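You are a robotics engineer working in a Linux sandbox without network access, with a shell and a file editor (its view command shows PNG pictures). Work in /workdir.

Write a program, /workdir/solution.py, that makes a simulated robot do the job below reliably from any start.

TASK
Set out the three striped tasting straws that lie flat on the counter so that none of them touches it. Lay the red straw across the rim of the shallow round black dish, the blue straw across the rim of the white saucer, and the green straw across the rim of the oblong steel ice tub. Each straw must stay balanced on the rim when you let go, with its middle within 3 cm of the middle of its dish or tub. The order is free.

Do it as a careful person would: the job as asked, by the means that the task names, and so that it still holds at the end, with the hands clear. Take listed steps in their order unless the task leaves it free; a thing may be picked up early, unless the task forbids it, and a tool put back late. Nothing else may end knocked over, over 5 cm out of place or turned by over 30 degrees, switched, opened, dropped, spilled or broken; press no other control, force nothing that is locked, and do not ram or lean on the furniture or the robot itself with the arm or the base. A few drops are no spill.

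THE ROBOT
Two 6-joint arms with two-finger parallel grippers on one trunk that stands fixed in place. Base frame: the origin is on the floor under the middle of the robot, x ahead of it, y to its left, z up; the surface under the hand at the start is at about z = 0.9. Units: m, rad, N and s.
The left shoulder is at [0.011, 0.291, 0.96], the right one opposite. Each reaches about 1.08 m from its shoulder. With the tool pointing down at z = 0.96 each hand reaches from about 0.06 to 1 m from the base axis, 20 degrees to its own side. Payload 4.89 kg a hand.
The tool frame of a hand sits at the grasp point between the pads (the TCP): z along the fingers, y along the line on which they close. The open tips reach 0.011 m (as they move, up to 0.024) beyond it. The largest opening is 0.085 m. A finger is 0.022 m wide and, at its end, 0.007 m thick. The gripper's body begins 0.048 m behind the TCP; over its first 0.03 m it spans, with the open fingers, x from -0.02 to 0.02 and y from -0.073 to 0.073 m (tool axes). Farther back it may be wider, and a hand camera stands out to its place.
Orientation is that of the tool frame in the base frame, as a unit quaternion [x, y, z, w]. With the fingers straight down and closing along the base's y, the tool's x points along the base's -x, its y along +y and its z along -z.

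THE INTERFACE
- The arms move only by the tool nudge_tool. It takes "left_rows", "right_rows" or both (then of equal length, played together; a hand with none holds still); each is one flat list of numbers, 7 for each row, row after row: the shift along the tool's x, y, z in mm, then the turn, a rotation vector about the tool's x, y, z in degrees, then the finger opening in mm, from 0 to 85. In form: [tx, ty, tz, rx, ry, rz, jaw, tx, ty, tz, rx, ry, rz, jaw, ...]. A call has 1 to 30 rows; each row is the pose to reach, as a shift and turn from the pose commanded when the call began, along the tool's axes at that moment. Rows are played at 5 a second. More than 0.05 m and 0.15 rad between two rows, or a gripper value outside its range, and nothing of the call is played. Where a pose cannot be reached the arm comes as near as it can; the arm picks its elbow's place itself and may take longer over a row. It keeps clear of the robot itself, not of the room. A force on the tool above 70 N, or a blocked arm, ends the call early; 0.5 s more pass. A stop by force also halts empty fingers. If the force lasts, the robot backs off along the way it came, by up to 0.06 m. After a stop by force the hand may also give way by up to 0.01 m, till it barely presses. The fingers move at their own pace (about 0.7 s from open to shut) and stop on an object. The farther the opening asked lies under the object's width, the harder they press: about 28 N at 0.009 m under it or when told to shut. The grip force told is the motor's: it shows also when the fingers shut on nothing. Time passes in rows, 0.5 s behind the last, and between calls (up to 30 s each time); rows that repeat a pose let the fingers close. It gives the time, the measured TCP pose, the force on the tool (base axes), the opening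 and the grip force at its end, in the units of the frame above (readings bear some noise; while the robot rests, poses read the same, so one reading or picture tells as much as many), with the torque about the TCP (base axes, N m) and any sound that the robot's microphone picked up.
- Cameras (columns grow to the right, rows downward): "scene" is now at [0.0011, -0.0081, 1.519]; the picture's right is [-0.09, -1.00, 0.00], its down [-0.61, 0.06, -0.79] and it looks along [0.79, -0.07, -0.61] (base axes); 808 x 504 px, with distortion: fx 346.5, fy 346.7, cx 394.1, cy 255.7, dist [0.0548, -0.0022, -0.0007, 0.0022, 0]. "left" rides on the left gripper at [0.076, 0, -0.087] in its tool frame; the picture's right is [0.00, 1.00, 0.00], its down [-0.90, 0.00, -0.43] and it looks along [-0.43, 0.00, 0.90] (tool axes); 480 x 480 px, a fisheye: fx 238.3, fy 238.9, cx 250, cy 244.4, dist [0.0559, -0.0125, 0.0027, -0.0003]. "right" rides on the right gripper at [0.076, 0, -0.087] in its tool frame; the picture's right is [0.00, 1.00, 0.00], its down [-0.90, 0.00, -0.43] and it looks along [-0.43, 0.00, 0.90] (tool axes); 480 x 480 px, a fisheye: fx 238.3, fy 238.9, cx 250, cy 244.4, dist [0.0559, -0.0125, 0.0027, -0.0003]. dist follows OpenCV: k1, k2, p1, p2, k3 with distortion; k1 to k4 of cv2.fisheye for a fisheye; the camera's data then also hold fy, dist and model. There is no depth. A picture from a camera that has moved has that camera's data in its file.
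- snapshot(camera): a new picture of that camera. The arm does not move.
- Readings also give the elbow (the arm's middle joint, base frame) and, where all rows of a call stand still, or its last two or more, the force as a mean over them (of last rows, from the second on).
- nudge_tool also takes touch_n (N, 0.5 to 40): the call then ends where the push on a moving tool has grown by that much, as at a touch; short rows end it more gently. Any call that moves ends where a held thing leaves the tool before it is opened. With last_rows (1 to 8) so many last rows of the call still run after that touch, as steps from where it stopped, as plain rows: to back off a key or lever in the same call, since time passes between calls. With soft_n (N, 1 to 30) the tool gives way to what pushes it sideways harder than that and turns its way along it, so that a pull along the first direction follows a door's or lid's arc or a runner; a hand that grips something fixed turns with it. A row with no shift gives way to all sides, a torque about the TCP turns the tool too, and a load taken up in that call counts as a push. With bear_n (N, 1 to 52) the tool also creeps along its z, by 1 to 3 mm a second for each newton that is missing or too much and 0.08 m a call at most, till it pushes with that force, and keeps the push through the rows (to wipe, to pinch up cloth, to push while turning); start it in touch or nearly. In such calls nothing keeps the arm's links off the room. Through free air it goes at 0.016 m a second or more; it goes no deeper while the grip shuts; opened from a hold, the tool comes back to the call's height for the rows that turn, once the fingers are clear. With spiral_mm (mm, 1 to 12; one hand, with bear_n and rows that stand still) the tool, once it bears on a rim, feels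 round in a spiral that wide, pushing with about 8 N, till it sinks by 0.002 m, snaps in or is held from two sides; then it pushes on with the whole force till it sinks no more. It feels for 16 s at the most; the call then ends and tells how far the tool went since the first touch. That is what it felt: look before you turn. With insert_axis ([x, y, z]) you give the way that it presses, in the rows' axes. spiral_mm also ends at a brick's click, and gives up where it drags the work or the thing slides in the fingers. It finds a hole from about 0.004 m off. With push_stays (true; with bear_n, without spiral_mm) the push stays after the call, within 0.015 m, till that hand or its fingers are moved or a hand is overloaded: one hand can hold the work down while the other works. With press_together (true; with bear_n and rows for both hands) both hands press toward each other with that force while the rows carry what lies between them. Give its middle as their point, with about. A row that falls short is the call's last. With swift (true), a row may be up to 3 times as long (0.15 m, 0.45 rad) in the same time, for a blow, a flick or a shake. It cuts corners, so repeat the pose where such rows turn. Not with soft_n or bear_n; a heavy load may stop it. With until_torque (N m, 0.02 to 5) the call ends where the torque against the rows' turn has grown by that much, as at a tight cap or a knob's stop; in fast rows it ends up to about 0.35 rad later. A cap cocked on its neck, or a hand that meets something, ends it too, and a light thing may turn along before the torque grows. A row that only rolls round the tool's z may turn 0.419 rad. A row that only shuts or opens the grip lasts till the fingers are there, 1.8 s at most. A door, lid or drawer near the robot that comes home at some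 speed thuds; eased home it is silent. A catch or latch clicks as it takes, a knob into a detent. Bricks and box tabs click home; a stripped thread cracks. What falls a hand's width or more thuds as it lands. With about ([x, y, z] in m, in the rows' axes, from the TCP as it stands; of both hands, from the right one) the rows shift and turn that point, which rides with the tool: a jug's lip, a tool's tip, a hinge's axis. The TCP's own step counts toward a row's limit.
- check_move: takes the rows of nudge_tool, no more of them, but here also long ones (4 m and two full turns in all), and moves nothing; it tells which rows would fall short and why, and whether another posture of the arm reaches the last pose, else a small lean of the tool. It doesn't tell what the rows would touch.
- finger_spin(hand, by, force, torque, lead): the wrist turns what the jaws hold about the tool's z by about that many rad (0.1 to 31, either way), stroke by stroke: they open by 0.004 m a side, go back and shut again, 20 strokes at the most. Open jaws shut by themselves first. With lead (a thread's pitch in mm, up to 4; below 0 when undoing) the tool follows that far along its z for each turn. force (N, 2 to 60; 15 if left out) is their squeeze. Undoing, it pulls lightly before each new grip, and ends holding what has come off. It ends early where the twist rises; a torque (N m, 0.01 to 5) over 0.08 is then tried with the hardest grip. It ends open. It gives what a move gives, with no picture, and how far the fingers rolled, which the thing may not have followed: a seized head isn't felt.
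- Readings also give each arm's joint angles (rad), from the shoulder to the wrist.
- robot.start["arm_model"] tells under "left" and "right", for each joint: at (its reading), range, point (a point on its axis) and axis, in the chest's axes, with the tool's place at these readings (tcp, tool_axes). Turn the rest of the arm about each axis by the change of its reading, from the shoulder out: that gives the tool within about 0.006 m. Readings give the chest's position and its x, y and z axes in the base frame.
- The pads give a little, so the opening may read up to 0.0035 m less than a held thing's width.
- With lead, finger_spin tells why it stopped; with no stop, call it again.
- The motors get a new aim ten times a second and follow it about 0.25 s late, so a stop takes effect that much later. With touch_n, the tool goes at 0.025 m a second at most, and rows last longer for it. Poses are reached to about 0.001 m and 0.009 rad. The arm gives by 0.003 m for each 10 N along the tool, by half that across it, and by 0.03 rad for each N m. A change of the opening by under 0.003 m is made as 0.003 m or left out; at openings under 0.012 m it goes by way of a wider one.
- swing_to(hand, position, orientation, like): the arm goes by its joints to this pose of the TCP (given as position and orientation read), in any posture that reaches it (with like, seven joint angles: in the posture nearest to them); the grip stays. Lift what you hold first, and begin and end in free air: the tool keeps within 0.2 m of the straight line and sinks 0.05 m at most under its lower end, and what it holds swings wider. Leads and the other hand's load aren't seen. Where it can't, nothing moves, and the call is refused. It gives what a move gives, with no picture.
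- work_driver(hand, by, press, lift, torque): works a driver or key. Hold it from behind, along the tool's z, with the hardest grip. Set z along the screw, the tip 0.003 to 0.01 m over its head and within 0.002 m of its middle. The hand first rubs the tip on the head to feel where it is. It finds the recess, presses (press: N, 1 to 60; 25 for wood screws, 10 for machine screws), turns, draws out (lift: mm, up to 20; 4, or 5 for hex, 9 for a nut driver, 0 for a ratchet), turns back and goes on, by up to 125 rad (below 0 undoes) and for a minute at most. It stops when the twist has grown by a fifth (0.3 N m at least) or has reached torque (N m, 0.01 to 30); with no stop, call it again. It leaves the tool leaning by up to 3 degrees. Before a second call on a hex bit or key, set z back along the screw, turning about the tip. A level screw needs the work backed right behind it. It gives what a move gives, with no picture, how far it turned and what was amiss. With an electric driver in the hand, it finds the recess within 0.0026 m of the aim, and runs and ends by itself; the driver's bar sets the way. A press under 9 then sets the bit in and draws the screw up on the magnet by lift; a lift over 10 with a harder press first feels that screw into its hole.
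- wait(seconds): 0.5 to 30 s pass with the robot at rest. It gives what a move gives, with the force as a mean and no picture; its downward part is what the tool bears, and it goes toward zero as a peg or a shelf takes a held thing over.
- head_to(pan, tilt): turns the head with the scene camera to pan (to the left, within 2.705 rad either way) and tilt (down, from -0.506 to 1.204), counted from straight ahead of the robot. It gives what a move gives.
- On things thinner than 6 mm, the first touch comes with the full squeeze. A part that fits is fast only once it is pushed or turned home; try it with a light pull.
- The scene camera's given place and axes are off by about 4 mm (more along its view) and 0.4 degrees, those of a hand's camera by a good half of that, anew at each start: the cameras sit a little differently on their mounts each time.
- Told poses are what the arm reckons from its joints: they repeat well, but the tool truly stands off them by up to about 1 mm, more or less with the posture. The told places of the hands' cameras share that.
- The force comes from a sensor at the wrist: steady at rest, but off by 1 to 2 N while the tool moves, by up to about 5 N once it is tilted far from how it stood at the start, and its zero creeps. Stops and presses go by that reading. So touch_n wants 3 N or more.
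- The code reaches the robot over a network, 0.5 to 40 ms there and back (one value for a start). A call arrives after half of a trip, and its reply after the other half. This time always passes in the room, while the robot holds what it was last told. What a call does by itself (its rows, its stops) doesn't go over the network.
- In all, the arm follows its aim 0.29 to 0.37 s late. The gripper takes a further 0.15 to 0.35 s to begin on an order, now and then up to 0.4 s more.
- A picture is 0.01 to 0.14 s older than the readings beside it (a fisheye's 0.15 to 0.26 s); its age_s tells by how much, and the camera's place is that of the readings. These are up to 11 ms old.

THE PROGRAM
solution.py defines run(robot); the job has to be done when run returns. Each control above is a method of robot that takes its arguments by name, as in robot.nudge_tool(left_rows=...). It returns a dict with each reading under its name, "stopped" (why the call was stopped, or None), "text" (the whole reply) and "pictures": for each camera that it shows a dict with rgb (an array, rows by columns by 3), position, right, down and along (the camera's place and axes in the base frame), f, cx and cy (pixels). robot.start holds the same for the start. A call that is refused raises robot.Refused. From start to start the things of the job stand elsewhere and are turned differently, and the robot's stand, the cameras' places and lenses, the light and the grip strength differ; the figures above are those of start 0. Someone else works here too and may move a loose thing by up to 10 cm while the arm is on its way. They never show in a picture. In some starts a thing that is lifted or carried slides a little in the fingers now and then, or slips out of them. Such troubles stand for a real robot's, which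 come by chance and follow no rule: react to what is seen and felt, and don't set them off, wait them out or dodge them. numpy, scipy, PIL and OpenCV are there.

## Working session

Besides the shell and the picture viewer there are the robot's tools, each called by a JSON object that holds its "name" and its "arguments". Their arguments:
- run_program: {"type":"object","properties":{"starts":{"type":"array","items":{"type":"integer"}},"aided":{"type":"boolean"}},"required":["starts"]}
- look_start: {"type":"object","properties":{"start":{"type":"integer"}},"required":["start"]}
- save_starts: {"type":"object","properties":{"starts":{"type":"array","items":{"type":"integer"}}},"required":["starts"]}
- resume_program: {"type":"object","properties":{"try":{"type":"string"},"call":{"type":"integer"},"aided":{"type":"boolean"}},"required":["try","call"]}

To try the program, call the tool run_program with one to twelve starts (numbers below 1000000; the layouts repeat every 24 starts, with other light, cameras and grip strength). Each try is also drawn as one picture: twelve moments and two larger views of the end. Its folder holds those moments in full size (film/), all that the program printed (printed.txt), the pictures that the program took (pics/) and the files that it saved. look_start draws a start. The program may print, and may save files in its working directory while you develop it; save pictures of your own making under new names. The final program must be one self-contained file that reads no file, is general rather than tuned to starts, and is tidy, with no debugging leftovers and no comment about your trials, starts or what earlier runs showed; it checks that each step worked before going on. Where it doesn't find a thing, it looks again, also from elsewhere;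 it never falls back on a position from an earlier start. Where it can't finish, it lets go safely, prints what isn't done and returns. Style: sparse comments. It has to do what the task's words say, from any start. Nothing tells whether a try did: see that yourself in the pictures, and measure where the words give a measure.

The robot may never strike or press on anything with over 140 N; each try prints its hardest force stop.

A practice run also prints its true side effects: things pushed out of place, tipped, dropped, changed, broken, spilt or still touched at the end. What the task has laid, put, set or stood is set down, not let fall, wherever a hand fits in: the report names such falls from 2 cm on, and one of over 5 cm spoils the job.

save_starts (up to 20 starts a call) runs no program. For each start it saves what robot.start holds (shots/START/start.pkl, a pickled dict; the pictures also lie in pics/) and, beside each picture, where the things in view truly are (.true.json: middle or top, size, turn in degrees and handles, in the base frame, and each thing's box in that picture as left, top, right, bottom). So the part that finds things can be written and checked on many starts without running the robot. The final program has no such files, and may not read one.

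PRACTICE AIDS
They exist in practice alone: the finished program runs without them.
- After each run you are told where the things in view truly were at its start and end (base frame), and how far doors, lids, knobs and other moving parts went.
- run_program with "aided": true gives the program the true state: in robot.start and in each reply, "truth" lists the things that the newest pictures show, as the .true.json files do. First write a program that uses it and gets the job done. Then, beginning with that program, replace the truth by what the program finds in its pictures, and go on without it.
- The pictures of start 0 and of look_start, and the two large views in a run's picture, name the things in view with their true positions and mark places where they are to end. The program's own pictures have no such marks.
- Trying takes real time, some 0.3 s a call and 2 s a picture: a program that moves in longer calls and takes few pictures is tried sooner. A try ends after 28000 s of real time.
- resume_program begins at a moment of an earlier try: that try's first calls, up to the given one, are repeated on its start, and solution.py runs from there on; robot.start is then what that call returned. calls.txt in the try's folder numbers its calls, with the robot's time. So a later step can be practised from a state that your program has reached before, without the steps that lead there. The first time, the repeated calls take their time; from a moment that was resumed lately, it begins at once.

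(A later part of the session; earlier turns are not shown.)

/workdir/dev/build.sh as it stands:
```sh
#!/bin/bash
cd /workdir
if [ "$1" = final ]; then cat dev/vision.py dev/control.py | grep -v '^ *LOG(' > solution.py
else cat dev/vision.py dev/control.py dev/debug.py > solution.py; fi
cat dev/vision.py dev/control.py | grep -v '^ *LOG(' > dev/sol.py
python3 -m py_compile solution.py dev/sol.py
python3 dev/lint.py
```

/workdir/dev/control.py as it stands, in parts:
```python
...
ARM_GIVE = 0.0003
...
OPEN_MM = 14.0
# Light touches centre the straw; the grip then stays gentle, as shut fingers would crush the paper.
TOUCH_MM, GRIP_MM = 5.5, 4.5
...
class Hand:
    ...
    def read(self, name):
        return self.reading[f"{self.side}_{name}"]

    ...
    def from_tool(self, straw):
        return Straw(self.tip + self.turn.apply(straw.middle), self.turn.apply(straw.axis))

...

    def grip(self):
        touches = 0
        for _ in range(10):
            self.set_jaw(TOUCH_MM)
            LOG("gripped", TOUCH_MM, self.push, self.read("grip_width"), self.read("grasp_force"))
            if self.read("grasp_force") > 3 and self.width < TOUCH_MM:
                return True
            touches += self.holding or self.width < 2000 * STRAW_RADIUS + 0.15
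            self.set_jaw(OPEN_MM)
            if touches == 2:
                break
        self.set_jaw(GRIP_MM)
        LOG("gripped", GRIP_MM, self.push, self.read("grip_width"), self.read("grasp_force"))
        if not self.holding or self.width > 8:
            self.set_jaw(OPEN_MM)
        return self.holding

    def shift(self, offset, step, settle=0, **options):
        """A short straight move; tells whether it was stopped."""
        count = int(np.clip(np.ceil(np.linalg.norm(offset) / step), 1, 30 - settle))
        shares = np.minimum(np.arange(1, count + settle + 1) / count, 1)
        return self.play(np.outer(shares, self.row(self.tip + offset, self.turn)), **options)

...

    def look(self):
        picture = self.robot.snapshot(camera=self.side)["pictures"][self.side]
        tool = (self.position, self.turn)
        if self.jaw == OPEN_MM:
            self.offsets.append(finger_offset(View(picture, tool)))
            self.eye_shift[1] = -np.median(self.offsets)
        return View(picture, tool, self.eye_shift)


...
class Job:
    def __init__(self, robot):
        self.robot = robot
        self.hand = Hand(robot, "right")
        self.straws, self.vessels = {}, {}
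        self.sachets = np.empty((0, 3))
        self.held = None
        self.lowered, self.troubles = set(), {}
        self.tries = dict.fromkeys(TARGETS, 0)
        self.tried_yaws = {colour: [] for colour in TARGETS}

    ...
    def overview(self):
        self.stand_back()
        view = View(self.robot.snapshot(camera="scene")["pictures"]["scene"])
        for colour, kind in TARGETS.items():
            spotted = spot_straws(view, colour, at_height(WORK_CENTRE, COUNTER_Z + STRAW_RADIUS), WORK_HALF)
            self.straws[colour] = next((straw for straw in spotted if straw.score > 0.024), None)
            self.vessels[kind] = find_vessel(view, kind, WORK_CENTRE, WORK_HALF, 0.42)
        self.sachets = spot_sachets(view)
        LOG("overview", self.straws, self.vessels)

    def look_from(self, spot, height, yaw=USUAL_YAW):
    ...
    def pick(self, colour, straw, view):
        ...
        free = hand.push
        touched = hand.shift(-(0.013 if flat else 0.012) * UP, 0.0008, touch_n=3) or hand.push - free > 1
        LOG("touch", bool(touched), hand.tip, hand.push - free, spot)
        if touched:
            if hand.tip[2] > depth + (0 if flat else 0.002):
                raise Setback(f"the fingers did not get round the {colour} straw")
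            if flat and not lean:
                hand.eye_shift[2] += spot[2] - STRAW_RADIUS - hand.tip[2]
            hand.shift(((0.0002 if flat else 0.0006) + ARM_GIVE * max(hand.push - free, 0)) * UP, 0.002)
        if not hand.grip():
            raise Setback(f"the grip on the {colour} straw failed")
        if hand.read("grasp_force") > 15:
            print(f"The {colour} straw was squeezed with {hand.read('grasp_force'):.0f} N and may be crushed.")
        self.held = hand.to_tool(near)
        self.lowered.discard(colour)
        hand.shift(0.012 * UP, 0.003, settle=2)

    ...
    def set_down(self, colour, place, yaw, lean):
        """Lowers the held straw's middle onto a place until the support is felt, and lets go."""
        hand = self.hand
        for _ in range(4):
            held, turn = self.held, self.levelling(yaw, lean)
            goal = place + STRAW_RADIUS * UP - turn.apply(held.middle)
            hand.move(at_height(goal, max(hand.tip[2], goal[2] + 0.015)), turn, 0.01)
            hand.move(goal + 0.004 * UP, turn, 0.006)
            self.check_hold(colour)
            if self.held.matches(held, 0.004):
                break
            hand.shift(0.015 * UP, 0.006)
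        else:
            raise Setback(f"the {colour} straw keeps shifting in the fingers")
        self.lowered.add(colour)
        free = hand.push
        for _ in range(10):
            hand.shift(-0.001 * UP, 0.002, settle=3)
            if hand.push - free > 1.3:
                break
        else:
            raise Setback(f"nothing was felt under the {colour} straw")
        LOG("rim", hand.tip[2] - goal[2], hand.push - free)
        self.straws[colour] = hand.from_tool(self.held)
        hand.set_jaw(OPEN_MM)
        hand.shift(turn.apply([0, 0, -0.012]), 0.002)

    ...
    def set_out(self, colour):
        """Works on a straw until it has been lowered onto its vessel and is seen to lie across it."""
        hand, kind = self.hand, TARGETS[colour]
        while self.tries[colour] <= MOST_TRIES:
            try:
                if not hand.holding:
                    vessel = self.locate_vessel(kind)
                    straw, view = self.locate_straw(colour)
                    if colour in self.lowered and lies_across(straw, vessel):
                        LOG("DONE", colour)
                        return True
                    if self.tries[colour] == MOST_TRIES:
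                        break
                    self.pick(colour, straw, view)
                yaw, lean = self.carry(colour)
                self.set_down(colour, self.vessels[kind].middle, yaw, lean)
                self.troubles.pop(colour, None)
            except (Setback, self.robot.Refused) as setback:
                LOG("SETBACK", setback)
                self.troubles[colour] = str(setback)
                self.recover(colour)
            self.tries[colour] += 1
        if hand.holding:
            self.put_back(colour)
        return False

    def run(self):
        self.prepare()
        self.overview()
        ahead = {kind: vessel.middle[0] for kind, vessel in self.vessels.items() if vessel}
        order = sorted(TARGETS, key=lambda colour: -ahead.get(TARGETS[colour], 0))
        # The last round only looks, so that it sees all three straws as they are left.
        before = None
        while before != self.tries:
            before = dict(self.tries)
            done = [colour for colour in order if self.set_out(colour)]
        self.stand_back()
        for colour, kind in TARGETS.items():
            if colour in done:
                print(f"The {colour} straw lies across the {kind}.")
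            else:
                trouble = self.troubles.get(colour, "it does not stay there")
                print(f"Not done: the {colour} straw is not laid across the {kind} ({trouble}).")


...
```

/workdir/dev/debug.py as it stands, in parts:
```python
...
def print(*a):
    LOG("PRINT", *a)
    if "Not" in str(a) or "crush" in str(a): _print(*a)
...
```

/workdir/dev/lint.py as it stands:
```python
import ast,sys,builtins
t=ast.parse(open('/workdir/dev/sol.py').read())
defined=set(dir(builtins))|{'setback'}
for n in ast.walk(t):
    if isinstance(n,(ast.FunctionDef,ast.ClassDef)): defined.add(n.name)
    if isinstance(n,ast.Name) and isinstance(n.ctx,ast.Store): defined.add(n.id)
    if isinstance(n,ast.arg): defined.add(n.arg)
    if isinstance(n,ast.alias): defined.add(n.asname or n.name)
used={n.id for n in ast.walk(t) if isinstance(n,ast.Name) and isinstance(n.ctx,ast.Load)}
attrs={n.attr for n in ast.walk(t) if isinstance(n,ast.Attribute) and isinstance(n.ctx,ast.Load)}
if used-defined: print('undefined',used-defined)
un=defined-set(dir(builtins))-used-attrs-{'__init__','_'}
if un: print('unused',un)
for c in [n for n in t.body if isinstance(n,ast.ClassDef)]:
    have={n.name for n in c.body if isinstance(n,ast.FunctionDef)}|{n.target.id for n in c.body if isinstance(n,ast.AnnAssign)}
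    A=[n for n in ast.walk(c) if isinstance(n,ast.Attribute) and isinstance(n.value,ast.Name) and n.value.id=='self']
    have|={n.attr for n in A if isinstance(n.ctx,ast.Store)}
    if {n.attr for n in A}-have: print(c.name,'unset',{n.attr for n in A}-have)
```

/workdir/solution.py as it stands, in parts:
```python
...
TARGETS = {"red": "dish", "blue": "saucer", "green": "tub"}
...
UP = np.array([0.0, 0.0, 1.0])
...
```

{"name": "run_program", "arguments": {"starts": [20,21,22,23,1008,2042,3077,4111,5146,6180]}}

```text
start 20: the program ran to its end; ended at 226 s after 184 calls; force stops 0; side effects: none; picture: runs/019_start20/film.png
truly, at the start (base frame, m): paper straw middle [0.557, -0.116, 0.903], turned -90.0 degrees; rimming dish middle [0.857, 0.004, 0.913], turned -107.0 degrees; paper straw middle [0.623, -0.268, 0.903], turned -90.0 degrees; saucer middle [0.778, -0.263, 0.91], turned 113.0 degrees; paper straw middle [0.484, -0.234, 0.903], turned -90.0 degrees; ice tub middle [0.54, 0.236, 0.925], turned -80.0 degrees; ice cube middle [0.528, 0.189, 0.917], turned -94.0 degrees; ice cube middle [0.568, 0.196, 0.917], turned -92.0 degrees; ice cube middle [0.52, 0.232, 0.917], turned -69.0 degrees; ice cube middle [0.56, 0.239, 0.917], turned -76.0 degrees; ice cube middle [0.512, 0.276, 0.917], turned -80.0 degrees; ice cube middle [0.552, 0.283, 0.917], turned -72.0 degrees; sugar sachet middle [0.72, 0.215, 0.939]; sponge middle [0.61, -0.45, 0.916]; sweetener sachet middle [0.728, 0.215, 0.94]; sugar sachet middle [0.719, 0.262, 0.936]
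truly, at the end (base frame, m): paper straw middle [0.86, 0.002, 0.929], turned -90.0 degrees; rimming dish middle [0.857, 0.004, 0.913], turned -107.0 degrees; paper straw middle [0.776, -0.264, 0.923], turned -90.0 degrees; saucer middle [0.778, -0.263, 0.91], turned 113.0 degrees; paper straw middle [0.542, 0.235, 0.953], turned -90.0 degrees; ice tub middle [0.54, 0.236, 0.925], turned -80.0 degrees; sponge middle [0.61, -0.45, 0.916]; coaster middle [0.6, -0.63, 0.909], turned -70.0 degrees; stemless glass middle [0.566, 0.82, 0.959], turned -43.0 degrees; coaster middle [0.6, -0.63, 0.903], turned -90.0 degrees; stemless glass middle [0.643, 0.651, 0.959], turned 67.0 degrees; stemless glass middle [0.638, 0.737, 0.959], turned -168.0 degrees; stemless glass middle [0.64, 0.56, 0.959], turned -58.0 degrees; stemless glass middle [0.65, 0.832, 0.959], turned 4.0 degrees; highball glass middle [0.61, -0.77, 0.983], turned 161.0 degrees; kitchen scale tare button middle [0.764, -0.565, 0.919], slid to -0.0 (shut 0.0, open 0.002)
truly, parts that move: kitchen scale tare button slides from 0 (shut) to 2 (open) mm: -0 at the start, -0 to -0 on the way, -0 at the end; top counter drawer slides from 0 (shut) to 400 (open) mm: 0 at the start, 0 to 0 on the way, 0 at the end
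The red straw lies across the dish.
The blue straw lies across the saucer.
The green straw lies across the tub.

start 21: the program ran to its end; ended at 200 s after 161 calls; force stops 0; side effects: none; picture: runs/019_start21/film.png
truly, at the start (base frame, m): paper straw middle [0.532, -0.249, 0.903], turned -90.0 degrees; rimming dish middle [0.867, -0.06, 0.913], turned -109.0 degrees; paper straw middle [0.563, -0.177, 0.903], turned -90.0 degrees; saucer middle [0.739, -0.312, 0.91], turned 100.0 degrees; paper straw middle [0.709, -0.071, 0.903], turned -90.0 degrees; ice tub middle [0.531, 0.065, 0.925], turned 174.0 degrees; sugar sachet middle [0.67, 0.165, 0.939]; sweetener sachet middle [0.678, 0.165, 0.94]; sugar sachet middle [0.669, 0.212, 0.936]; sugar sachet middle [0.677, 0.212, 0.936]; sugar sachet middle [0.67, 0.259, 0.939]; sweetener sachet middle [0.678, 0.259, 0.94]; sugar sachet middle [0.746, 0.212, 0.953]; sweetener sachet middle [0.743, 0.165, 0.949]; sugar sachet middle [0.753, 0.212, 0.953]; sugar sachet middle [0.752, 0.165, 0.951]
truly, at the end (base frame, m): paper straw middle [0.866, -0.061, 0.929], turned -90.0 degrees; rimming dish middle [0.867, -0.06, 0.913], turned -109.0 degrees; paper straw middle [0.742, -0.313, 0.923], turned -90.0 degrees; saucer middle [0.739, -0.312, 0.91], turned 100.0 degrees; paper straw middle [0.532, 0.063, 0.953], turned -90.0 degrees; ice tub middle [0.531, 0.065, 0.925], turned 174.0 degrees; sponge middle [0.56, -0.5, 0.916]; stemless glass middle [0.516, 0.77, 0.959], turned -43.0 degrees; stemless glass middle [0.588, 0.687, 0.959], turned -168.0 degrees; stemless glass middle [0.592, 0.602, 0.959], turned 67.0 degrees; coaster middle [0.55, -0.68, 0.909], turned -70.0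 degrees; coaster middle [0.55, -0.68, 0.903], turned -90.0 degrees; stemless glass middle [0.59, 0.51, 0.959], turned -58.0 degrees; stemless glass middle [0.672, 0.693, 0.959], turned -121.0 degrees; stemless glass middle [0.676, 0.604, 0.959], turned 114.0 degrees; kitchen scale tare button middle [0.714, -0.615, 0.919], slid to -0.0 (shut 0.0, open 0.002)
truly, parts that move: kitchen scale tare button slides from 0 (shut) to 2 (open) mm: -0 at the start, -0 to -0 on the way, -0 at the end; top counter drawer slides from 0 (shut) to 400 (open) mm: 0 at the start, 0 to 0 on the way, 0 at the end
The red straw lies across the dish.
The blue straw lies across the saucer.
The green straw lies across the tub.

start 22: the program ran to its end; ended at 204 s after 157 calls; force stops 0; side effects: none; picture: runs/019_start22/film.png
truly, at the start (base frame, m): paper straw middle [0.541, -0.197, 0.903], turned -90.0 degrees; rimming dish middle [0.791, 0.012, 0.913], turned -173.0 degrees; paper straw middle [0.494, -0.037, 0.903], turned -90.0 degrees; saucer middle [0.723, -0.294, 0.91], turned -138.0 degrees; paper straw middle [0.577, -0.052, 0.903], turned -90.0 degrees; ice tub middle [0.502, 0.182, 0.925], turned -92.0 degrees; ice cube middle [0.521, 0.137, 0.917], turned -104.0 degrees; ice cube middle [0.522, 0.181, 0.917], turned -88.0 degrees; ice cube middle [0.481, 0.138, 0.917], turned -105.0 degrees; ice cube middle [0.482, 0.182, 0.917], turned -81.0 degrees; ice cube middle [0.523, 0.225, 0.917], turned -83.0 degrees; ice cube middle [0.483, 0.226, 0.917], turned -92.0 degrees; sugar sachet middle [0.72, 0.165, 0.939]; sweetener sachet middle [0.728, 0.165, 0.94]; sugar sachet middle [0.719, 0.212, 0.936]; sugar sachet middle [0.728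, 0.212, 0.936]
truly, at the end (base frame, m): paper straw middle [0.796, 0.011, 0.929], turned -90.0 degrees; rimming dish middle [0.791, 0.012, 0.913], turned -173.0 degrees; paper straw middle [0.726, -0.295, 0.923], turned -90.0 degrees; saucer middle [0.723, -0.294, 0.91], turned -138.0 degrees; paper straw middle [0.502, 0.181, 0.953], turned -90.0 degrees; ice tub middle [0.502, 0.182, 0.925], turned -92.0 degrees; sponge middle [0.61, -0.5, 0.916]; stemless glass middle [0.566, 0.77, 0.959], turned -43.0 degrees; stemless glass middle [0.638, 0.687, 0.959], turned -168.0 degrees; coaster middle [0.6, -0.68, 0.909], turned -70.0 degrees; coaster middle [0.6, -0.68, 0.903], turned -90.0 degrees; stemless glass middle [0.643, 0.601, 0.959], turned 67.0 degrees; stemless glass middle [0.65, 0.782, 0.959], turned 4.0 degrees; stemless glass middle [0.64, 0.51, 0.959], turned -58.0 degrees; wine glass middle [0.666, 0.866, 1.015], turned 145.0 degrees; stemless glass middle [0.722, 0.693, 0.959], turned -121.0 degrees
truly, parts that move: kitchen scale tare button slides from 0 (shut) to 2 (open) mm: -0 at the start, -0 to -0 on the way, -0 at the end; top counter drawer slides from 0 (shut) to 400 (open) mm: 0 at the start, 0 to 0 on the way, 0 at the end
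The red straw lies across the dish.
The blue straw lies across the saucer.
The green straw lies across the tub.

start 23: the program ran to its end; ended at 231 s after 186 calls; force stops 0; side effects: none; picture: runs/019_start23/film.png
truly, at the start (base frame, m): paper straw middle [0.455, -0.106, 0.903], turned -90.0 degrees; rimming dish middle [0.76, 0.002, 0.913], turned -160.0 degrees; paper straw middle [0.499, -0.226, 0.903], turned -90.0 degrees; saucer middle [0.805, -0.265, 0.91], turned -129.0 degrees; paper straw middle [0.517, -0.121, 0.903], turned -90.0 degrees; ice tub middle [0.458, 0.242, 0.925], turned -101.0 degrees; ice cube middle [0.469, 0.195, 0.917], turned -113.0 degrees; ice cube middle [0.43, 0.203, 0.917], turned -115.0 degrees; sponge middle [0.56, -0.45, 0.916]; ice cube middle [0.478, 0.238, 0.917], turned -98.0 degrees; ice cube middle [0.438, 0.246, 0.917], turned -91.0 degrees; ice cube middle [0.486, 0.281, 0.917], turned -93.0 degrees; ice cube middle [0.447, 0.289, 0.917], turned -101.0 degrees; sugar sachet middle [0.67, 0.215, 0.939]; sweetener sachet middle [0.678, 0.215, 0.94]; sugar sachet middle [0.669, 0.262, 0.936]
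truly, at the end (base frame, m): paper straw middle [0.764, -0.001, 0.929], turned -90.0 degrees; rimming dish middle [0.76, 0.002, 0.913], turned -160.0 degrees; paper straw middle [0.811, -0.263, 0.923], turned -90.0 degrees; saucer middle [0.805, -0.265, 0.91], turned -129.0 degrees; paper straw middle [0.459, 0.239, 0.953], turned -110.0 degrees; ice tub middle [0.458, 0.242, 0.925], turned -101.0 degrees; sponge middle [0.56, -0.45, 0.916]; stemless glass middle [0.516, 0.82, 0.959], turned -43.0 degrees; coaster middle [0.55, -0.63, 0.909], turned -70.0 degrees; coaster middle [0.55, -0.63, 0.903], turned -90.0 degrees; stemless glass middle [0.593, 0.651, 0.959], turned 67.0 degrees; stemless glass middle [0.588, 0.737, 0.959], turned -168.0 degrees; stemless glass middle [0.59, 0.56, 0.959], turned -58.0 degrees; stemless glass middle [0.6, 0.832, 0.959], turned 4.0 degrees; kitchen scale tare button middle [0.714, -0.565, 0.919], slid to -0.0 (shut 0.0, open 0.002); highball glass middle [0.56, -0.77, 0.983], turned 161.0 degrees
truly, parts that move: kitchen scale tare button slides from 0 (shut) to 2 (open) mm: -0 at the start, -0 to -0 on the way, -0 at the end; top counter drawer slides from 0 (shut) to 400 (open) mm: 0 at the start, 0 to 0 on the way, 0 at the end
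The red straw lies across the dish.
The blue straw lies across the saucer.
The green straw lies across the tub.

start 1008: the program ran to its end; ended at 194 s after 144 calls; force stops 0; side effects: none; picture: runs/019_start1008/film.png
truly, at the start (base frame, m): paper straw middle [0.627, -0.022, 0.903], turned -90.0 degrees; rimming dish middle [0.745, -0.02, 0.913], turned 20.0 degrees; paper straw middle [0.551, -0.218, 0.903], turned -90.0 degrees; saucer middle [0.855, -0.236, 0.91], turned 115.0 degrees; paper straw middle [0.587, -0.023, 0.903], turned -90.0 degrees; ice tub middle [0.522, 0.197, 0.925], turned 51.0 degrees; ice cube middle [0.51, 0.15, 0.917], turned 51.0 degrees; ice cube middle [0.479, 0.175, 0.917], turned 59.0 degrees; ice cube middle [0.538, 0.184, 0.917], turned 62.0 degrees; ice cube middle [0.506, 0.209, 0.917], turned 54.0 degrees; ice cube middle [0.565, 0.219, 0.917], turned 37.0 degrees; ice cube middle [0.534, 0.244, 0.917], turned 39.0 degrees; sponge middle [0.61, -0.5, 0.916]; sugar sachet middle [0.72, 0.165, 0.939]; sweetener sachet middle [0.728, 0.165, 0.94]; sugar sachet middle [0.719, 0.212, 0.936]
truly, at the end (base frame, m): paper straw middle [0.748, -0.02, 0.929], turned -90.0 degrees; rimming dish middle [0.745, -0.02, 0.913], turned 20.0 degrees; paper straw middle [0.855, -0.239, 0.923], turned -90.0 degrees; saucer middle [0.855, -0.236, 0.91], turned 115.0 degrees; paper straw middle [0.523, 0.195, 0.953], turned -70.0 degrees; ice tub middle [0.522, 0.197, 0.925], turned 51.0 degrees; sponge middle [0.61, -0.5, 0.916]; stemless glass middle [0.566, 0.77, 0.959], turned -43.0 degrees; stemless glass middle [0.638, 0.687, 0.959], turned -168.0 degrees; coaster middle [0.6, -0.68,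 0.909], turned -70.0 degrees; coaster middle [0.6, -0.68, 0.903], turned -90.0 degrees; stemless glass middle [0.643, 0.601, 0.959], turned 67.0 degrees; stemless glass middle [0.65, 0.782, 0.959], turned 4.0 degrees; stemless glass middle [0.64, 0.51, 0.959], turned -58.0 degrees; wine glass middle [0.666, 0.866, 1.015], turned 145.0 degrees; stemless glass middle [0.722, 0.693, 0.959], turned -121.0 degrees
truly, parts that move: top counter drawer slides from 0 (shut) to 400 (open) mm: 0 at the start, 0 to 0 on the way, 0 at the end; kitchen scale tare button slides from 0 (shut) to 2 (open) mm: -0 at the start, -0 to -0 on the way, -0 at the end
The red straw lies across the dish.
The blue straw lies across the saucer.
The green straw lies across the tub.

start 2042: the program ran to its end; ended at 233 s after 196 calls; force stops 0; side effects: none; picture: runs/019_start2042/film.png
truly, at the start (base frame, m): paper straw middle [0.509, -0.184, 0.903], turned -90.0 degrees; rimming dish middle [0.66, -0.261, 0.913], turned 4.0 degrees; paper straw middle [0.55, -0.207, 0.903], turned -90.0 degrees; saucer middle [0.922, -0.299, 0.91], turned -146.0 degrees; paper straw middle [0.489, -0.32, 0.903], turned -90.0 degrees; ice tub middle [0.545, 0.231, 0.925], turned -156.0 degrees; sponge middle [0.61, -0.5, 0.916]; ice cube middle [0.513, 0.195, 0.917], turned -168.0 degrees; ice cube middle [0.497, 0.231, 0.917], turned -170.0 degrees; ice cube middle [0.553, 0.213, 0.917], turned -153.0 degrees; ice cube middle [0.537, 0.249, 0.917], turned -146.0 degrees; ice cube middle [0.593, 0.231, 0.917], turned -148.0 degrees; ice cube middle [0.577, 0.267, 0.917], turned -156.0 degrees; coaster middle [0.6, -0.68, 0.909], turned -70.0 degrees; sugar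 sachet middle [0.72, 0.165, 0.939]; coaster middle [0.6, -0.68, 0.903], turned -90.0 degrees
truly, at the end (base frame, m): paper straw middle [0.662, -0.262, 0.929], turned -90.0 degrees; rimming dish middle [0.66, -0.261, 0.913], turned 4.0 degrees; paper straw middle [0.922, -0.303, 0.923], turned -90.0 degrees; saucer middle [0.922, -0.299, 0.91], turned -146.0 degrees; paper straw middle [0.544, 0.231, 0.953], turned -90.0 degrees; ice tub middle [0.545, 0.231, 0.925], turned -156.0 degrees; sponge middle [0.61, -0.5, 0.916]; stemless glass middle [0.566, 0.77, 0.959], turned -43.0 degrees; stemless glass middle [0.638, 0.687, 0.959], turned -168.0 degrees; coaster middle [0.6, -0.68, 0.909], turned -70.0 degrees; coaster middle [0.6, -0.68, 0.903], turned -90.0 degrees; stemless glass middle [0.642, 0.602, 0.959], turned 67.0 degrees; stemless glass middle [0.65, 0.782, 0.959], turned 4.0 degrees; stemless glass middle [0.64, 0.51, 0.959], turned -58.0 degrees; wine glass middle [0.666, 0.866, 1.015], turned 145.0 degrees; stemless glass middle [0.722, 0.693, 0.959], turned -121.0 degrees
truly, parts that move: kitchen scale tare button slides from 0 (shut) to 2 (open) mm: -0 at the start, -0 to -0 on the way, -0 at the end; top counter drawer slides from 0 (shut) to 400 (open) mm: 0 at the start, 0 to 0 on the way, 0 at the end
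The red straw lies across the dish.
The blue straw lies across the saucer.
The green straw lies across the tub.

start 3077: the program ran to its end; ended at 190 s after 159 calls; force stops 0; side effects: none; picture: runs/019_start3077/film.png
truly, at the start (base frame, m): paper straw middle [0.62, -0.066, 0.903], turned -90.0 degrees; rimming dish middle [0.868, -0.062, 0.913], turned -79.0 degrees; paper straw middle [0.498, -0.121, 0.903], turned -90.0 degrees; saucer middle [0.866, -0.266, 0.91], turned -149.0 degrees; paper straw middle [0.648, -0.302, 0.903], turned -90.0 degrees; ice tub middle [0.515, 0.163, 0.925], turned 101.0 degrees; ice cube middle [0.543, 0.124, 0.917], turned 101.0 degrees; ice cube middle [0.535, 0.167, 0.917], turned 112.0 degrees; ice cube middle [0.504, 0.116, 0.917], turned 109.0 degrees; ice cube middle [0.495, 0.159, 0.917], turned 105.0 degrees; ice cube middle [0.526, 0.21, 0.917], turned 87.0 degrees; ice cube middle [0.487, 0.202, 0.917], turned 89.0 degrees; sugar sachet middle [0.72, 0.165, 0.939]; sweetener sachet middle [0.728, 0.165, 0.94]; sugar sachet middle [0.719, 0.212, 0.936]; sugar sachet middle [0.728, 0.212, 0.936]
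truly, at the end (base frame, m): paper straw middle [0.872, -0.063, 0.929], turned -90.0 degrees; rimming dish middle [0.868, -0.062, 0.913], turned -79.0 degrees; paper straw middle [0.871, -0.269, 0.923], turned -80.0 degrees; saucer middle [0.866, -0.266, 0.91], turned -149.0 degrees; paper straw middle [0.517, 0.162, 0.953], turned -90.0 degrees; ice tub middle [0.515, 0.163, 0.925], turned 101.0 degrees; sponge middle [0.61, -0.5, 0.916]; stemless glass middle [0.566, 0.77, 0.959], turned -43.0 degrees; stemless glass middle [0.638, 0.687, 0.959], turned -168.0 degrees; coaster middle [0.6, -0.68, 0.909], turned -70.0 degrees; coaster middle [0.6, -0.68, 0.903], turned -90.0 degrees; stemless glass middle [0.643, 0.601, 0.959], turned 67.0 degrees; stemless glass middle [0.65, 0.782, 0.959], turned 4.0 degrees; stemless glass middle [0.64, 0.51, 0.959], turned -58.0 degrees; wine glass middle [0.666, 0.866, 1.015], turned 145.0 degrees; stemless glass middle [0.722, 0.693, 0.959], turned -121.0 degrees
truly, parts that move: top counter drawer slides from 0 (shut) to 400 (open) mm: 0 at the start, 0 to 0 on the way, 0 at the end; kitchen scale tare button slides from 0 (shut) to 2 (open) mm: -0 at the start, -0 to -0 on the way, -0 at the end
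The red straw lies across the dish.
The blue straw lies across the saucer.
The green straw lies across the tub.

start 4111: the program ran to its end; ended at 204 s after 187 calls; force stops 0; side effects: none; picture: runs/019_start4111/film.png
truly, at the start (base frame, m): paper straw middle [0.486, -0.103, 0.903], turned -90.0 degrees; rimming dish middle [0.755, 0.025, 0.913], turned -110.0 degrees; paper straw middle [0.567, -0.107, 0.903], turned -90.0 degrees; saucer middle [0.932, -0.203, 0.91], turned 142.0 degrees; paper straw middle [0.602, -0.139, 0.903], turned -90.0 degrees; ice tub middle [0.535, 0.272, 0.925], turned 147.0 degrees; ice cube middle [0.561, 0.231, 0.917], turned 155.0 degrees; ice cube middle [0.524, 0.255, 0.917], turned 150.0 degrees; ice cube middle [0.583, 0.265, 0.917], turned 147.0 degrees; ice cube middle [0.487, 0.279, 0.917], turned 135.0 degrees; ice cube middle [0.546, 0.289, 0.917], turned 157.0 degrees; ice cube middle [0.509, 0.313, 0.917], turned 133.0 degrees; sugar sachet middle [0.72, 0.265, 0.939]; sweetener sachet middle [0.728, 0.265, 0.94]; sugar sachet middle [0.719, 0.312, 0.936]; sugar sachet middle [0.728, 0.312, 0.936]
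truly, at the end (base frame, m): paper straw middle [0.756, 0.023, 0.929], turned -90.0 degrees; rimming dish middle [0.755, 0.025, 0.913], turned -110.0 degrees; paper straw middle [0.933, -0.206, 0.923], turned -90.0 degrees; saucer middle [0.932, -0.203, 0.91], turned 142.0 degrees; paper straw middle [0.538, 0.27, 0.953], turned -90.0 degrees; ice tub middle [0.535, 0.272, 0.925], turned 147.0 degrees; sponge middle [0.61, -0.4, 0.916]; coaster middle [0.6, -0.58, 0.909], turned -70.0 degrees; coaster middle [0.6, -0.58, 0.903], turned -90.0 degrees; stemless glass middle [0.566, 0.87, 0.959], turned -43.0 degrees; stemless glass middle [0.643, 0.701, 0.959], turned 67.0 degrees; highball glass middle [0.61, -0.72, 0.983], turned 161.0 degrees; stemless glass middle [0.64, 0.61, 0.959], turned -58.0 degrees; stemless glass middle [0.638, 0.787, 0.959], turned -168.0 degrees; stemless glass middle [0.645, 0.523, 0.959], turned 177.0 degrees; kitchen scale tare button middle [0.764, -0.515, 0.919], slid to -0.0 (shut 0.0, open 0.002)
truly, parts that move: kitchen scale tare button slides from 0 (shut) to 2 (open) mm: -0 at the start, -0 to -0 on the way, -0 at the end; top counter drawer slides from 0 (shut) to 400 (open) mm: 0 at the start, 0 to 0 on the way, 0 at the end
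The red straw lies across the dish.
The blue straw lies across the saucer.
The green straw lies across the tub.

start 5146: the program ran to its end; ended at 235 s after 191 calls; force stops 0; side effects: none; picture: runs/019_start5146/film.png
truly, at the start (base frame, m): paper straw middle [0.575, -0.097, 0.903], turned -90.0 degrees; rimming dish middle [0.791, 0.012, 0.913], turned -111.0 degrees; paper straw middle [0.437, -0.017, 0.903], turned -90.0 degrees; saucer middle [0.739, -0.264, 0.91], turned -2.0 degrees; paper straw middle [0.637, -0.115, 0.903], turned -90.0 degrees; ice tub middle [0.526, 0.232, 0.925], turned 103.0 degrees; ice cube middle [0.517, 0.184, 0.917], turned 112.0 degrees; ice cube middle [0.556, 0.194, 0.917], turned 103.0 degrees; ice cube middle [0.507, 0.227, 0.917], turned 107.0 degrees; ice cube middle [0.545, 0.237, 0.917], turned 114.0 degrees; sponge middle [0.56, -0.45, 0.916]; ice cube middle [0.496, 0.27, 0.917], turned 91.0 degrees; ice cube middle [0.535, 0.279, 0.917], turned 90.0 degrees; sugar sachet middle [0.67, 0.215, 0.939]; sweetener sachet middle [0.678, 0.215, 0.94]; sugar sachet middle [0.669, 0.262, 0.936]
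truly, at the end (base frame, m): paper straw middle [0.794, 0.011, 0.929], turned -90.0 degrees; rimming dish middle [0.791, 0.012, 0.913], turned -111.0 degrees; paper straw middle [0.741, -0.268, 0.923], turned -95.0 degrees; saucer middle [0.741, -0.265, 0.91], turned -7.0 degrees; paper straw middle [0.528, 0.23, 0.953], turned -90.0 degrees; ice tub middle [0.526, 0.232, 0.925], turned 103.0 degrees; sponge middle [0.56, -0.45, 0.916]; stemless glass middle [0.516, 0.82, 0.959], turned -43.0 degrees; coaster middle [0.55, -0.63, 0.909], turned -70.0 degrees; coaster middle [0.55, -0.63, 0.903], turned -90.0 degrees; stemless glass middle [0.593, 0.651, 0.959], turned 67.0 degrees; stemless glass middle [0.588, 0.737, 0.959], turned -168.0 degrees; stemless glass middle [0.59, 0.56, 0.959], turned -58.0 degrees; stemless glass middle [0.6, 0.832, 0.959], turned 4.0 degrees; kitchen scale tare button middle [0.714, -0.565, 0.919], slid to -0.0 (shut 0.0, open 0.002); highball glass middle [0.56, -0.77, 0.983], turned 161.0 degrees
truly, parts that move: kitchen scale tare button slides from 0 (shut) to 2 (open) mm: -0 at the start, -0 to -0 on the way, -0 at the end; top counter drawer slides from 0 (shut) to 400 (open) mm: 0 at the start, 0 to 0 on the way, 0 at the end
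The red straw lies across the dish.
The blue straw lies across the saucer.
The green straw lies across the tub.

start 6180: the program ran to its end; ended at 202 s after 164 calls; force stops 0; side effects: none; picture: runs/019_start6180/film.png
truly, at the start (base frame, m): paper straw middle [0.547, -0.08, 0.903], turned -90.0 degrees; rimming dish middle [0.921, -0.182, 0.913], turned -99.0 degrees; paper straw middle [0.51, -0.126, 0.903], turned -90.0 degrees; saucer middle [0.716, -0.301, 0.91], turned 159.0 degrees; paper straw middle [0.721, -0.024, 0.903], turned -90.0 degrees; ice tub middle [0.555, 0.104, 0.925], turned -146.0 degrees; ice cube middle [0.566, 0.087, 0.917], turned -143.0 degrees; ice cube middle [0.544, 0.121, 0.917], turned -136.0 degrees; ice cube middle [0.53, 0.063, 0.917], turned -158.0 degrees; ice cube middle [0.507, 0.096, 0.917], turned -160.0 degrees; ice cube middle [0.603, 0.112, 0.917], turned -138.0 degrees; ice cube middle [0.58, 0.145, 0.917], turned -146.0 degrees; sugar sachet middle [0.72, 0.165, 0.939]; sweetener sachet middle [0.728, 0.165, 0.94]; sugar sachet middle [0.719, 0.212, 0.936]; sugar sachet middle [0.727, 0.212, 0.936]
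truly, at the end (base frame, m): paper straw middle [0.921, -0.185, 0.929], turned -90.0 degrees; rimming dish middle [0.921, -0.182, 0.913], turned -99.0 degrees; paper straw middle [0.721, -0.303, 0.923], turned -90.0 degrees; saucer middle [0.716, -0.301, 0.91], turned 159.0 degrees; paper straw middle [0.556, 0.1, 0.953], turned -90.0 degrees; ice tub middle [0.555, 0.104, 0.925], turned -146.0 degrees; sponge middle [0.61, -0.5, 0.916]; stemless glass middle [0.566, 0.77, 0.959], turned -43.0 degrees; stemless glass middle [0.638, 0.687, 0.959], turned -168.0 degrees; coaster middle [0.6, -0.68, 0.909], turned -70.0 degrees; coaster middle [0.6, -0.68, 0.903], turned -90.0 degrees; stemless glass middle [0.642, 0.602, 0.959], turned 67.0 degrees; stemless glass middle [0.65, 0.782, 0.959], turned 4.0 degrees; stemless glass middle [0.64, 0.51, 0.959], turned -58.0 degrees; wine glass middle [0.666, 0.866, 1.015], turned 145.0 degrees; stemless glass middle [0.722, 0.693, 0.959], turned -121.0 degrees
truly, parts that move: kitchen scale tare button slides from 0 (shut) to 2 (open) mm: -0 at the start, -0 to -0 on the way, -0 at the end; top counter drawer slides from 0 (shut) to 400 (open) mm: 0 at the start, 0 to 0 on the way, 0 at the end
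The red straw lies across the dish.
The blue straw lies across the saucer.
The green straw lies across the tub.
```

```bash
cd /workdir && cp solution.py dev/final_v1.py; ls runs/019_start5146; head -30 runs/019_start5146/calls.txt | cut -c1-200; for d in runs/019_*; do echo $d $(grep -c 'left the tool' $d/calls.txt); done
```

```text
calls.txt
film
film.png
pics
printed.txt
solution.py
1 3.5 s nudge_tool
2 4.5 s head_to
3 7.3 s nudge_tool
4 11.0 s nudge_tool
5 11.0 s snapshot
6 16.8 s check_move
7 16.8 s check_move
8 16.8 s check_move
9 21.1 s nudge_tool
10 21.1 s snapshot
11 21.1 s check_move
12 23.1 s nudge_tool
13 23.1 s snapshot
14 23.8 s check_move
15 25.6 s nudge_tool
16 27.3 s nudge_tool
17 27.3 s snapshot
18 28.8 s nudge_tool
19 32.8 s nudge_tool
20 33.6 s nudge_tool
21 35.6 s nudge_tool
22 37.7 s nudge_tool
23 39.7 s nudge_tool
24 41.7 s nudge_tool
25 43.7 s nudge_tool
26 45.5 s nudge_tool
27 47.0 s nudge_tool
28 47.0 s check_move
29 50.6 s nudge_tool
30 50.6 s snapshot
runs/019_start1008 0
runs/019_start20 0
runs/019_start2042 0
runs/019_start21 0
runs/019_start22 0
runs/019_start23 0
runs/019_start3077 0
runs/019_start4111 0
runs/019_start5146 0
runs/019_start6180 0
```

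View /workdir/runs/019_start5146/film.png

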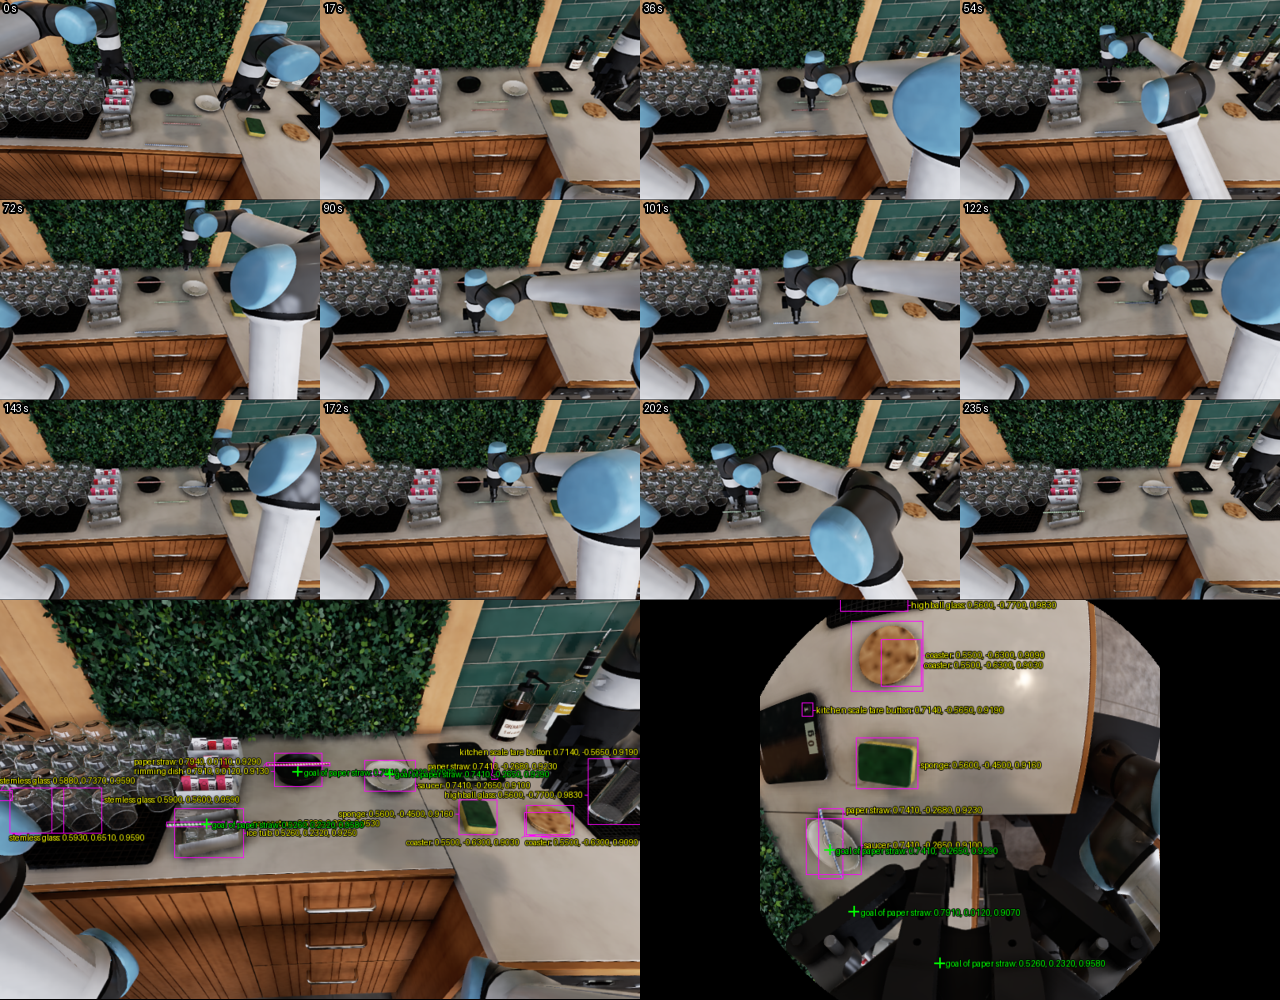

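```bash
cd /workdir && ls runs/019_start5146/pics | grep png | tr '\n' ' '; grep snapshot runs/019_start5146/calls.txt | awk '{printf "%s:%s ",$1,$2}'; cat > dev/sheet.py <<'E'
import sys,glob,cv2,numpy as np
d,a,b=sys.argv[1],int(sys.argv[2]),int(sys.argv[3]); n=int(sys.argv[4]) if len(sys.argv)>4 else 4
F=sorted(glob.glob(f'/workdir/runs/{d}/pics/*right.png'))[a:b]; s=1440//n if n>3 else 480
I=[]
for f in F:
    im=cv2.resize(cv2.imread(f),(s,s),interpolation=cv2.INTER_AREA); cv2.putText(im,f.split('/')[-1][:3],(3,16),0,.5,(0,255,255),1); I.append(im)
while len(I)%n: I.append(np.zeros_like(I[0]))
cv2.imwrite('/workdir/dev/t.png',np.vstack([np.hstack(I[i:i+n]) for i in range(0,len(I),n)]))
E
python3 dev/sheet.py 019_start5146 15 27
```

```text
000_left.png 000_right.png 000_scene.png 006_scene.png 012_right.png 016_right.png 020_right.png 037_right.png 041_right.png 056_right.png 061_right.png 065_right.png 068_right.png 073_right.png 098_right.png 101_right.png 106_right.png 122_right.png 125_right.png 139_right.png 142_right.png 147_right.png 150_right.png 154_right.png 172_right.png 175_right.png 189_right.png 194_right.png 199_right.png 204_right.png 207_right.png 211_right.png 215_right.png 220_right.png 5:11.0 10:21.1 13:23.1 17:27.3 30:50.6 33:54.3 46:68.3 51:69.6 54:72.2 57:75.3 61:79.2 81:110.3 84:112.0 88:116.2 101:138.1 104:142.0 116:158.2 119:159.5 123:163.5 126:166.8 130:170.7 145:197.4 148:200.5 160:214.5 165:216.3 170:219.3 175:220.6 178:223.1 181:224.4 185:228.4 190:230.2 
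```

View /workdir/dev/t.png

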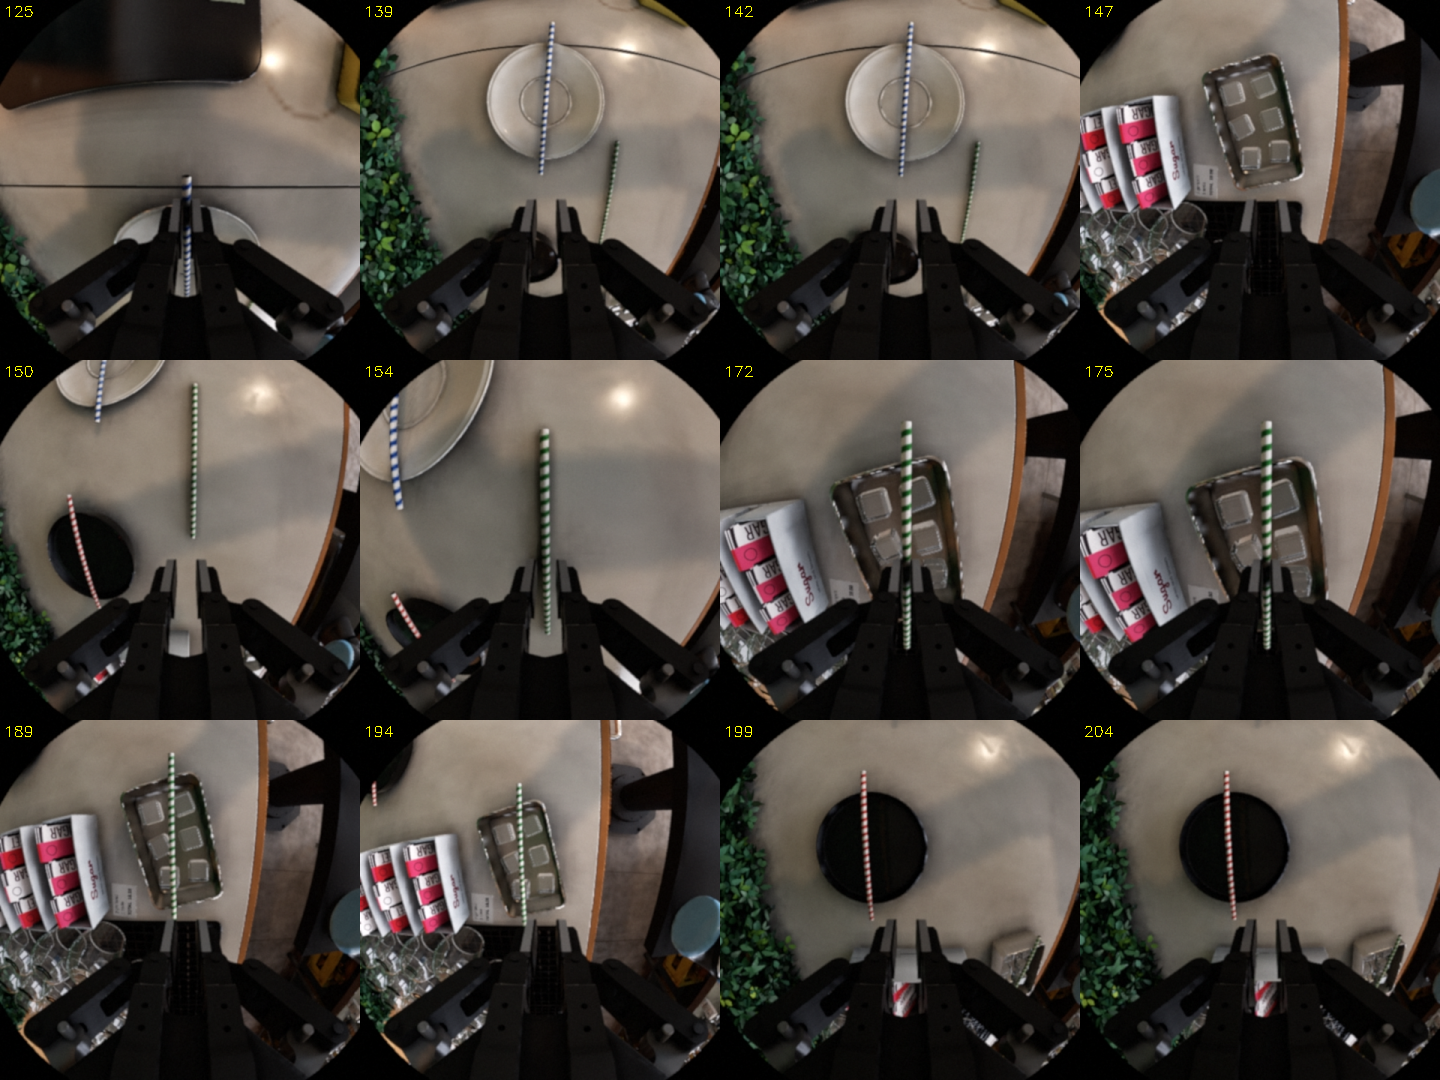

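```bash
cd /workdir && python3 - <<'E'
s=open('dev/control.py').read()
def rep(a,b,n=1):
    global s
    assert s.count(a)==n,(s.count(a),a)
    s=s.replace(a,b)
rep('''        self.straws[colour] = hand.from_tool(self.held)
''','''        # Fingers that hold the straw near its end may stand on the rim, and would drag it as they open.
        if abs(self.held.middle[0]) > 0.025:
            hand.ease_off(free, 0.0006)
        self.straws[colour] = hand.from_tool(self.held)
''')
rep('''            hand.shift(((0.0002 if flat else 0.0006) + ARM_GIVE * max(hand.push - free, 0)) * UP, 0.002)
''','''            hand.ease_off(free, 0.0002 if flat else 0.0006)
''')
rep('''    def look(self):''','''    def ease_off(self, free_push, gap):
        self.shift((gap + ARM_GIVE * max(self.push - free_push, 0)) * UP, 0.002)

    def look(self):''')
rep('''                self.troubles[colour] = str(setback)
''','''                print(f"Setback with the {colour} straw: {setback}.")
''')
rep('''                self.troubles.pop(colour, None)
''','')
rep('''self.lowered, self.troubles = set(), {}''','''self.lowered = set()''')
rep('''        for colour, kind in TARGETS.items():
            if colour in done:
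                print(f"The {colour} straw lies across the {kind}.")
            else:
                trouble = self.troubles.get(colour, "it does not stay there")
                print(f"Not done: the {colour} straw is not laid across the {kind} ({trouble}).")
''','''        for colour in undone:
            print(f"Not done: the {colour} straw is not laid across the {TARGETS[colour]}.")
        if not undone:
            print("All three straws lie across their rims.")
''')
rep('''done = [colour for colour in order if self.set_out(colour)]''','''undone = [colour for colour in order if not self.set_out(colour)]''')
rep('''    def grip(self):
''','''    def grip(self):
        """Centres the straw with two light touches, then takes it; tells whether it is held."""
''')
rep('''# Light touches centre the straw; the grip then stays gentle, as shut fingers would crush the paper.''','''# Both stay close to the straw's width, as shut fingers would crush the paper.''')
open('dev/control.py','w').write(s)
E
dev/build.sh final; awk 'length>120' solution.py; python3 -c "
print([(n,n%24) for n in (7201,8211,9220,10230,11240,12249,13259,14269,15278,16287,17296,18305)])"
```

```text
[(7201, 1), (8211, 3), (9220, 4), (10230, 6), (11240, 8), (12249, 9), (13259, 11), (14269, 13), (15278, 14), (16287, 15), (17296, 16), (18305, 17)]
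```

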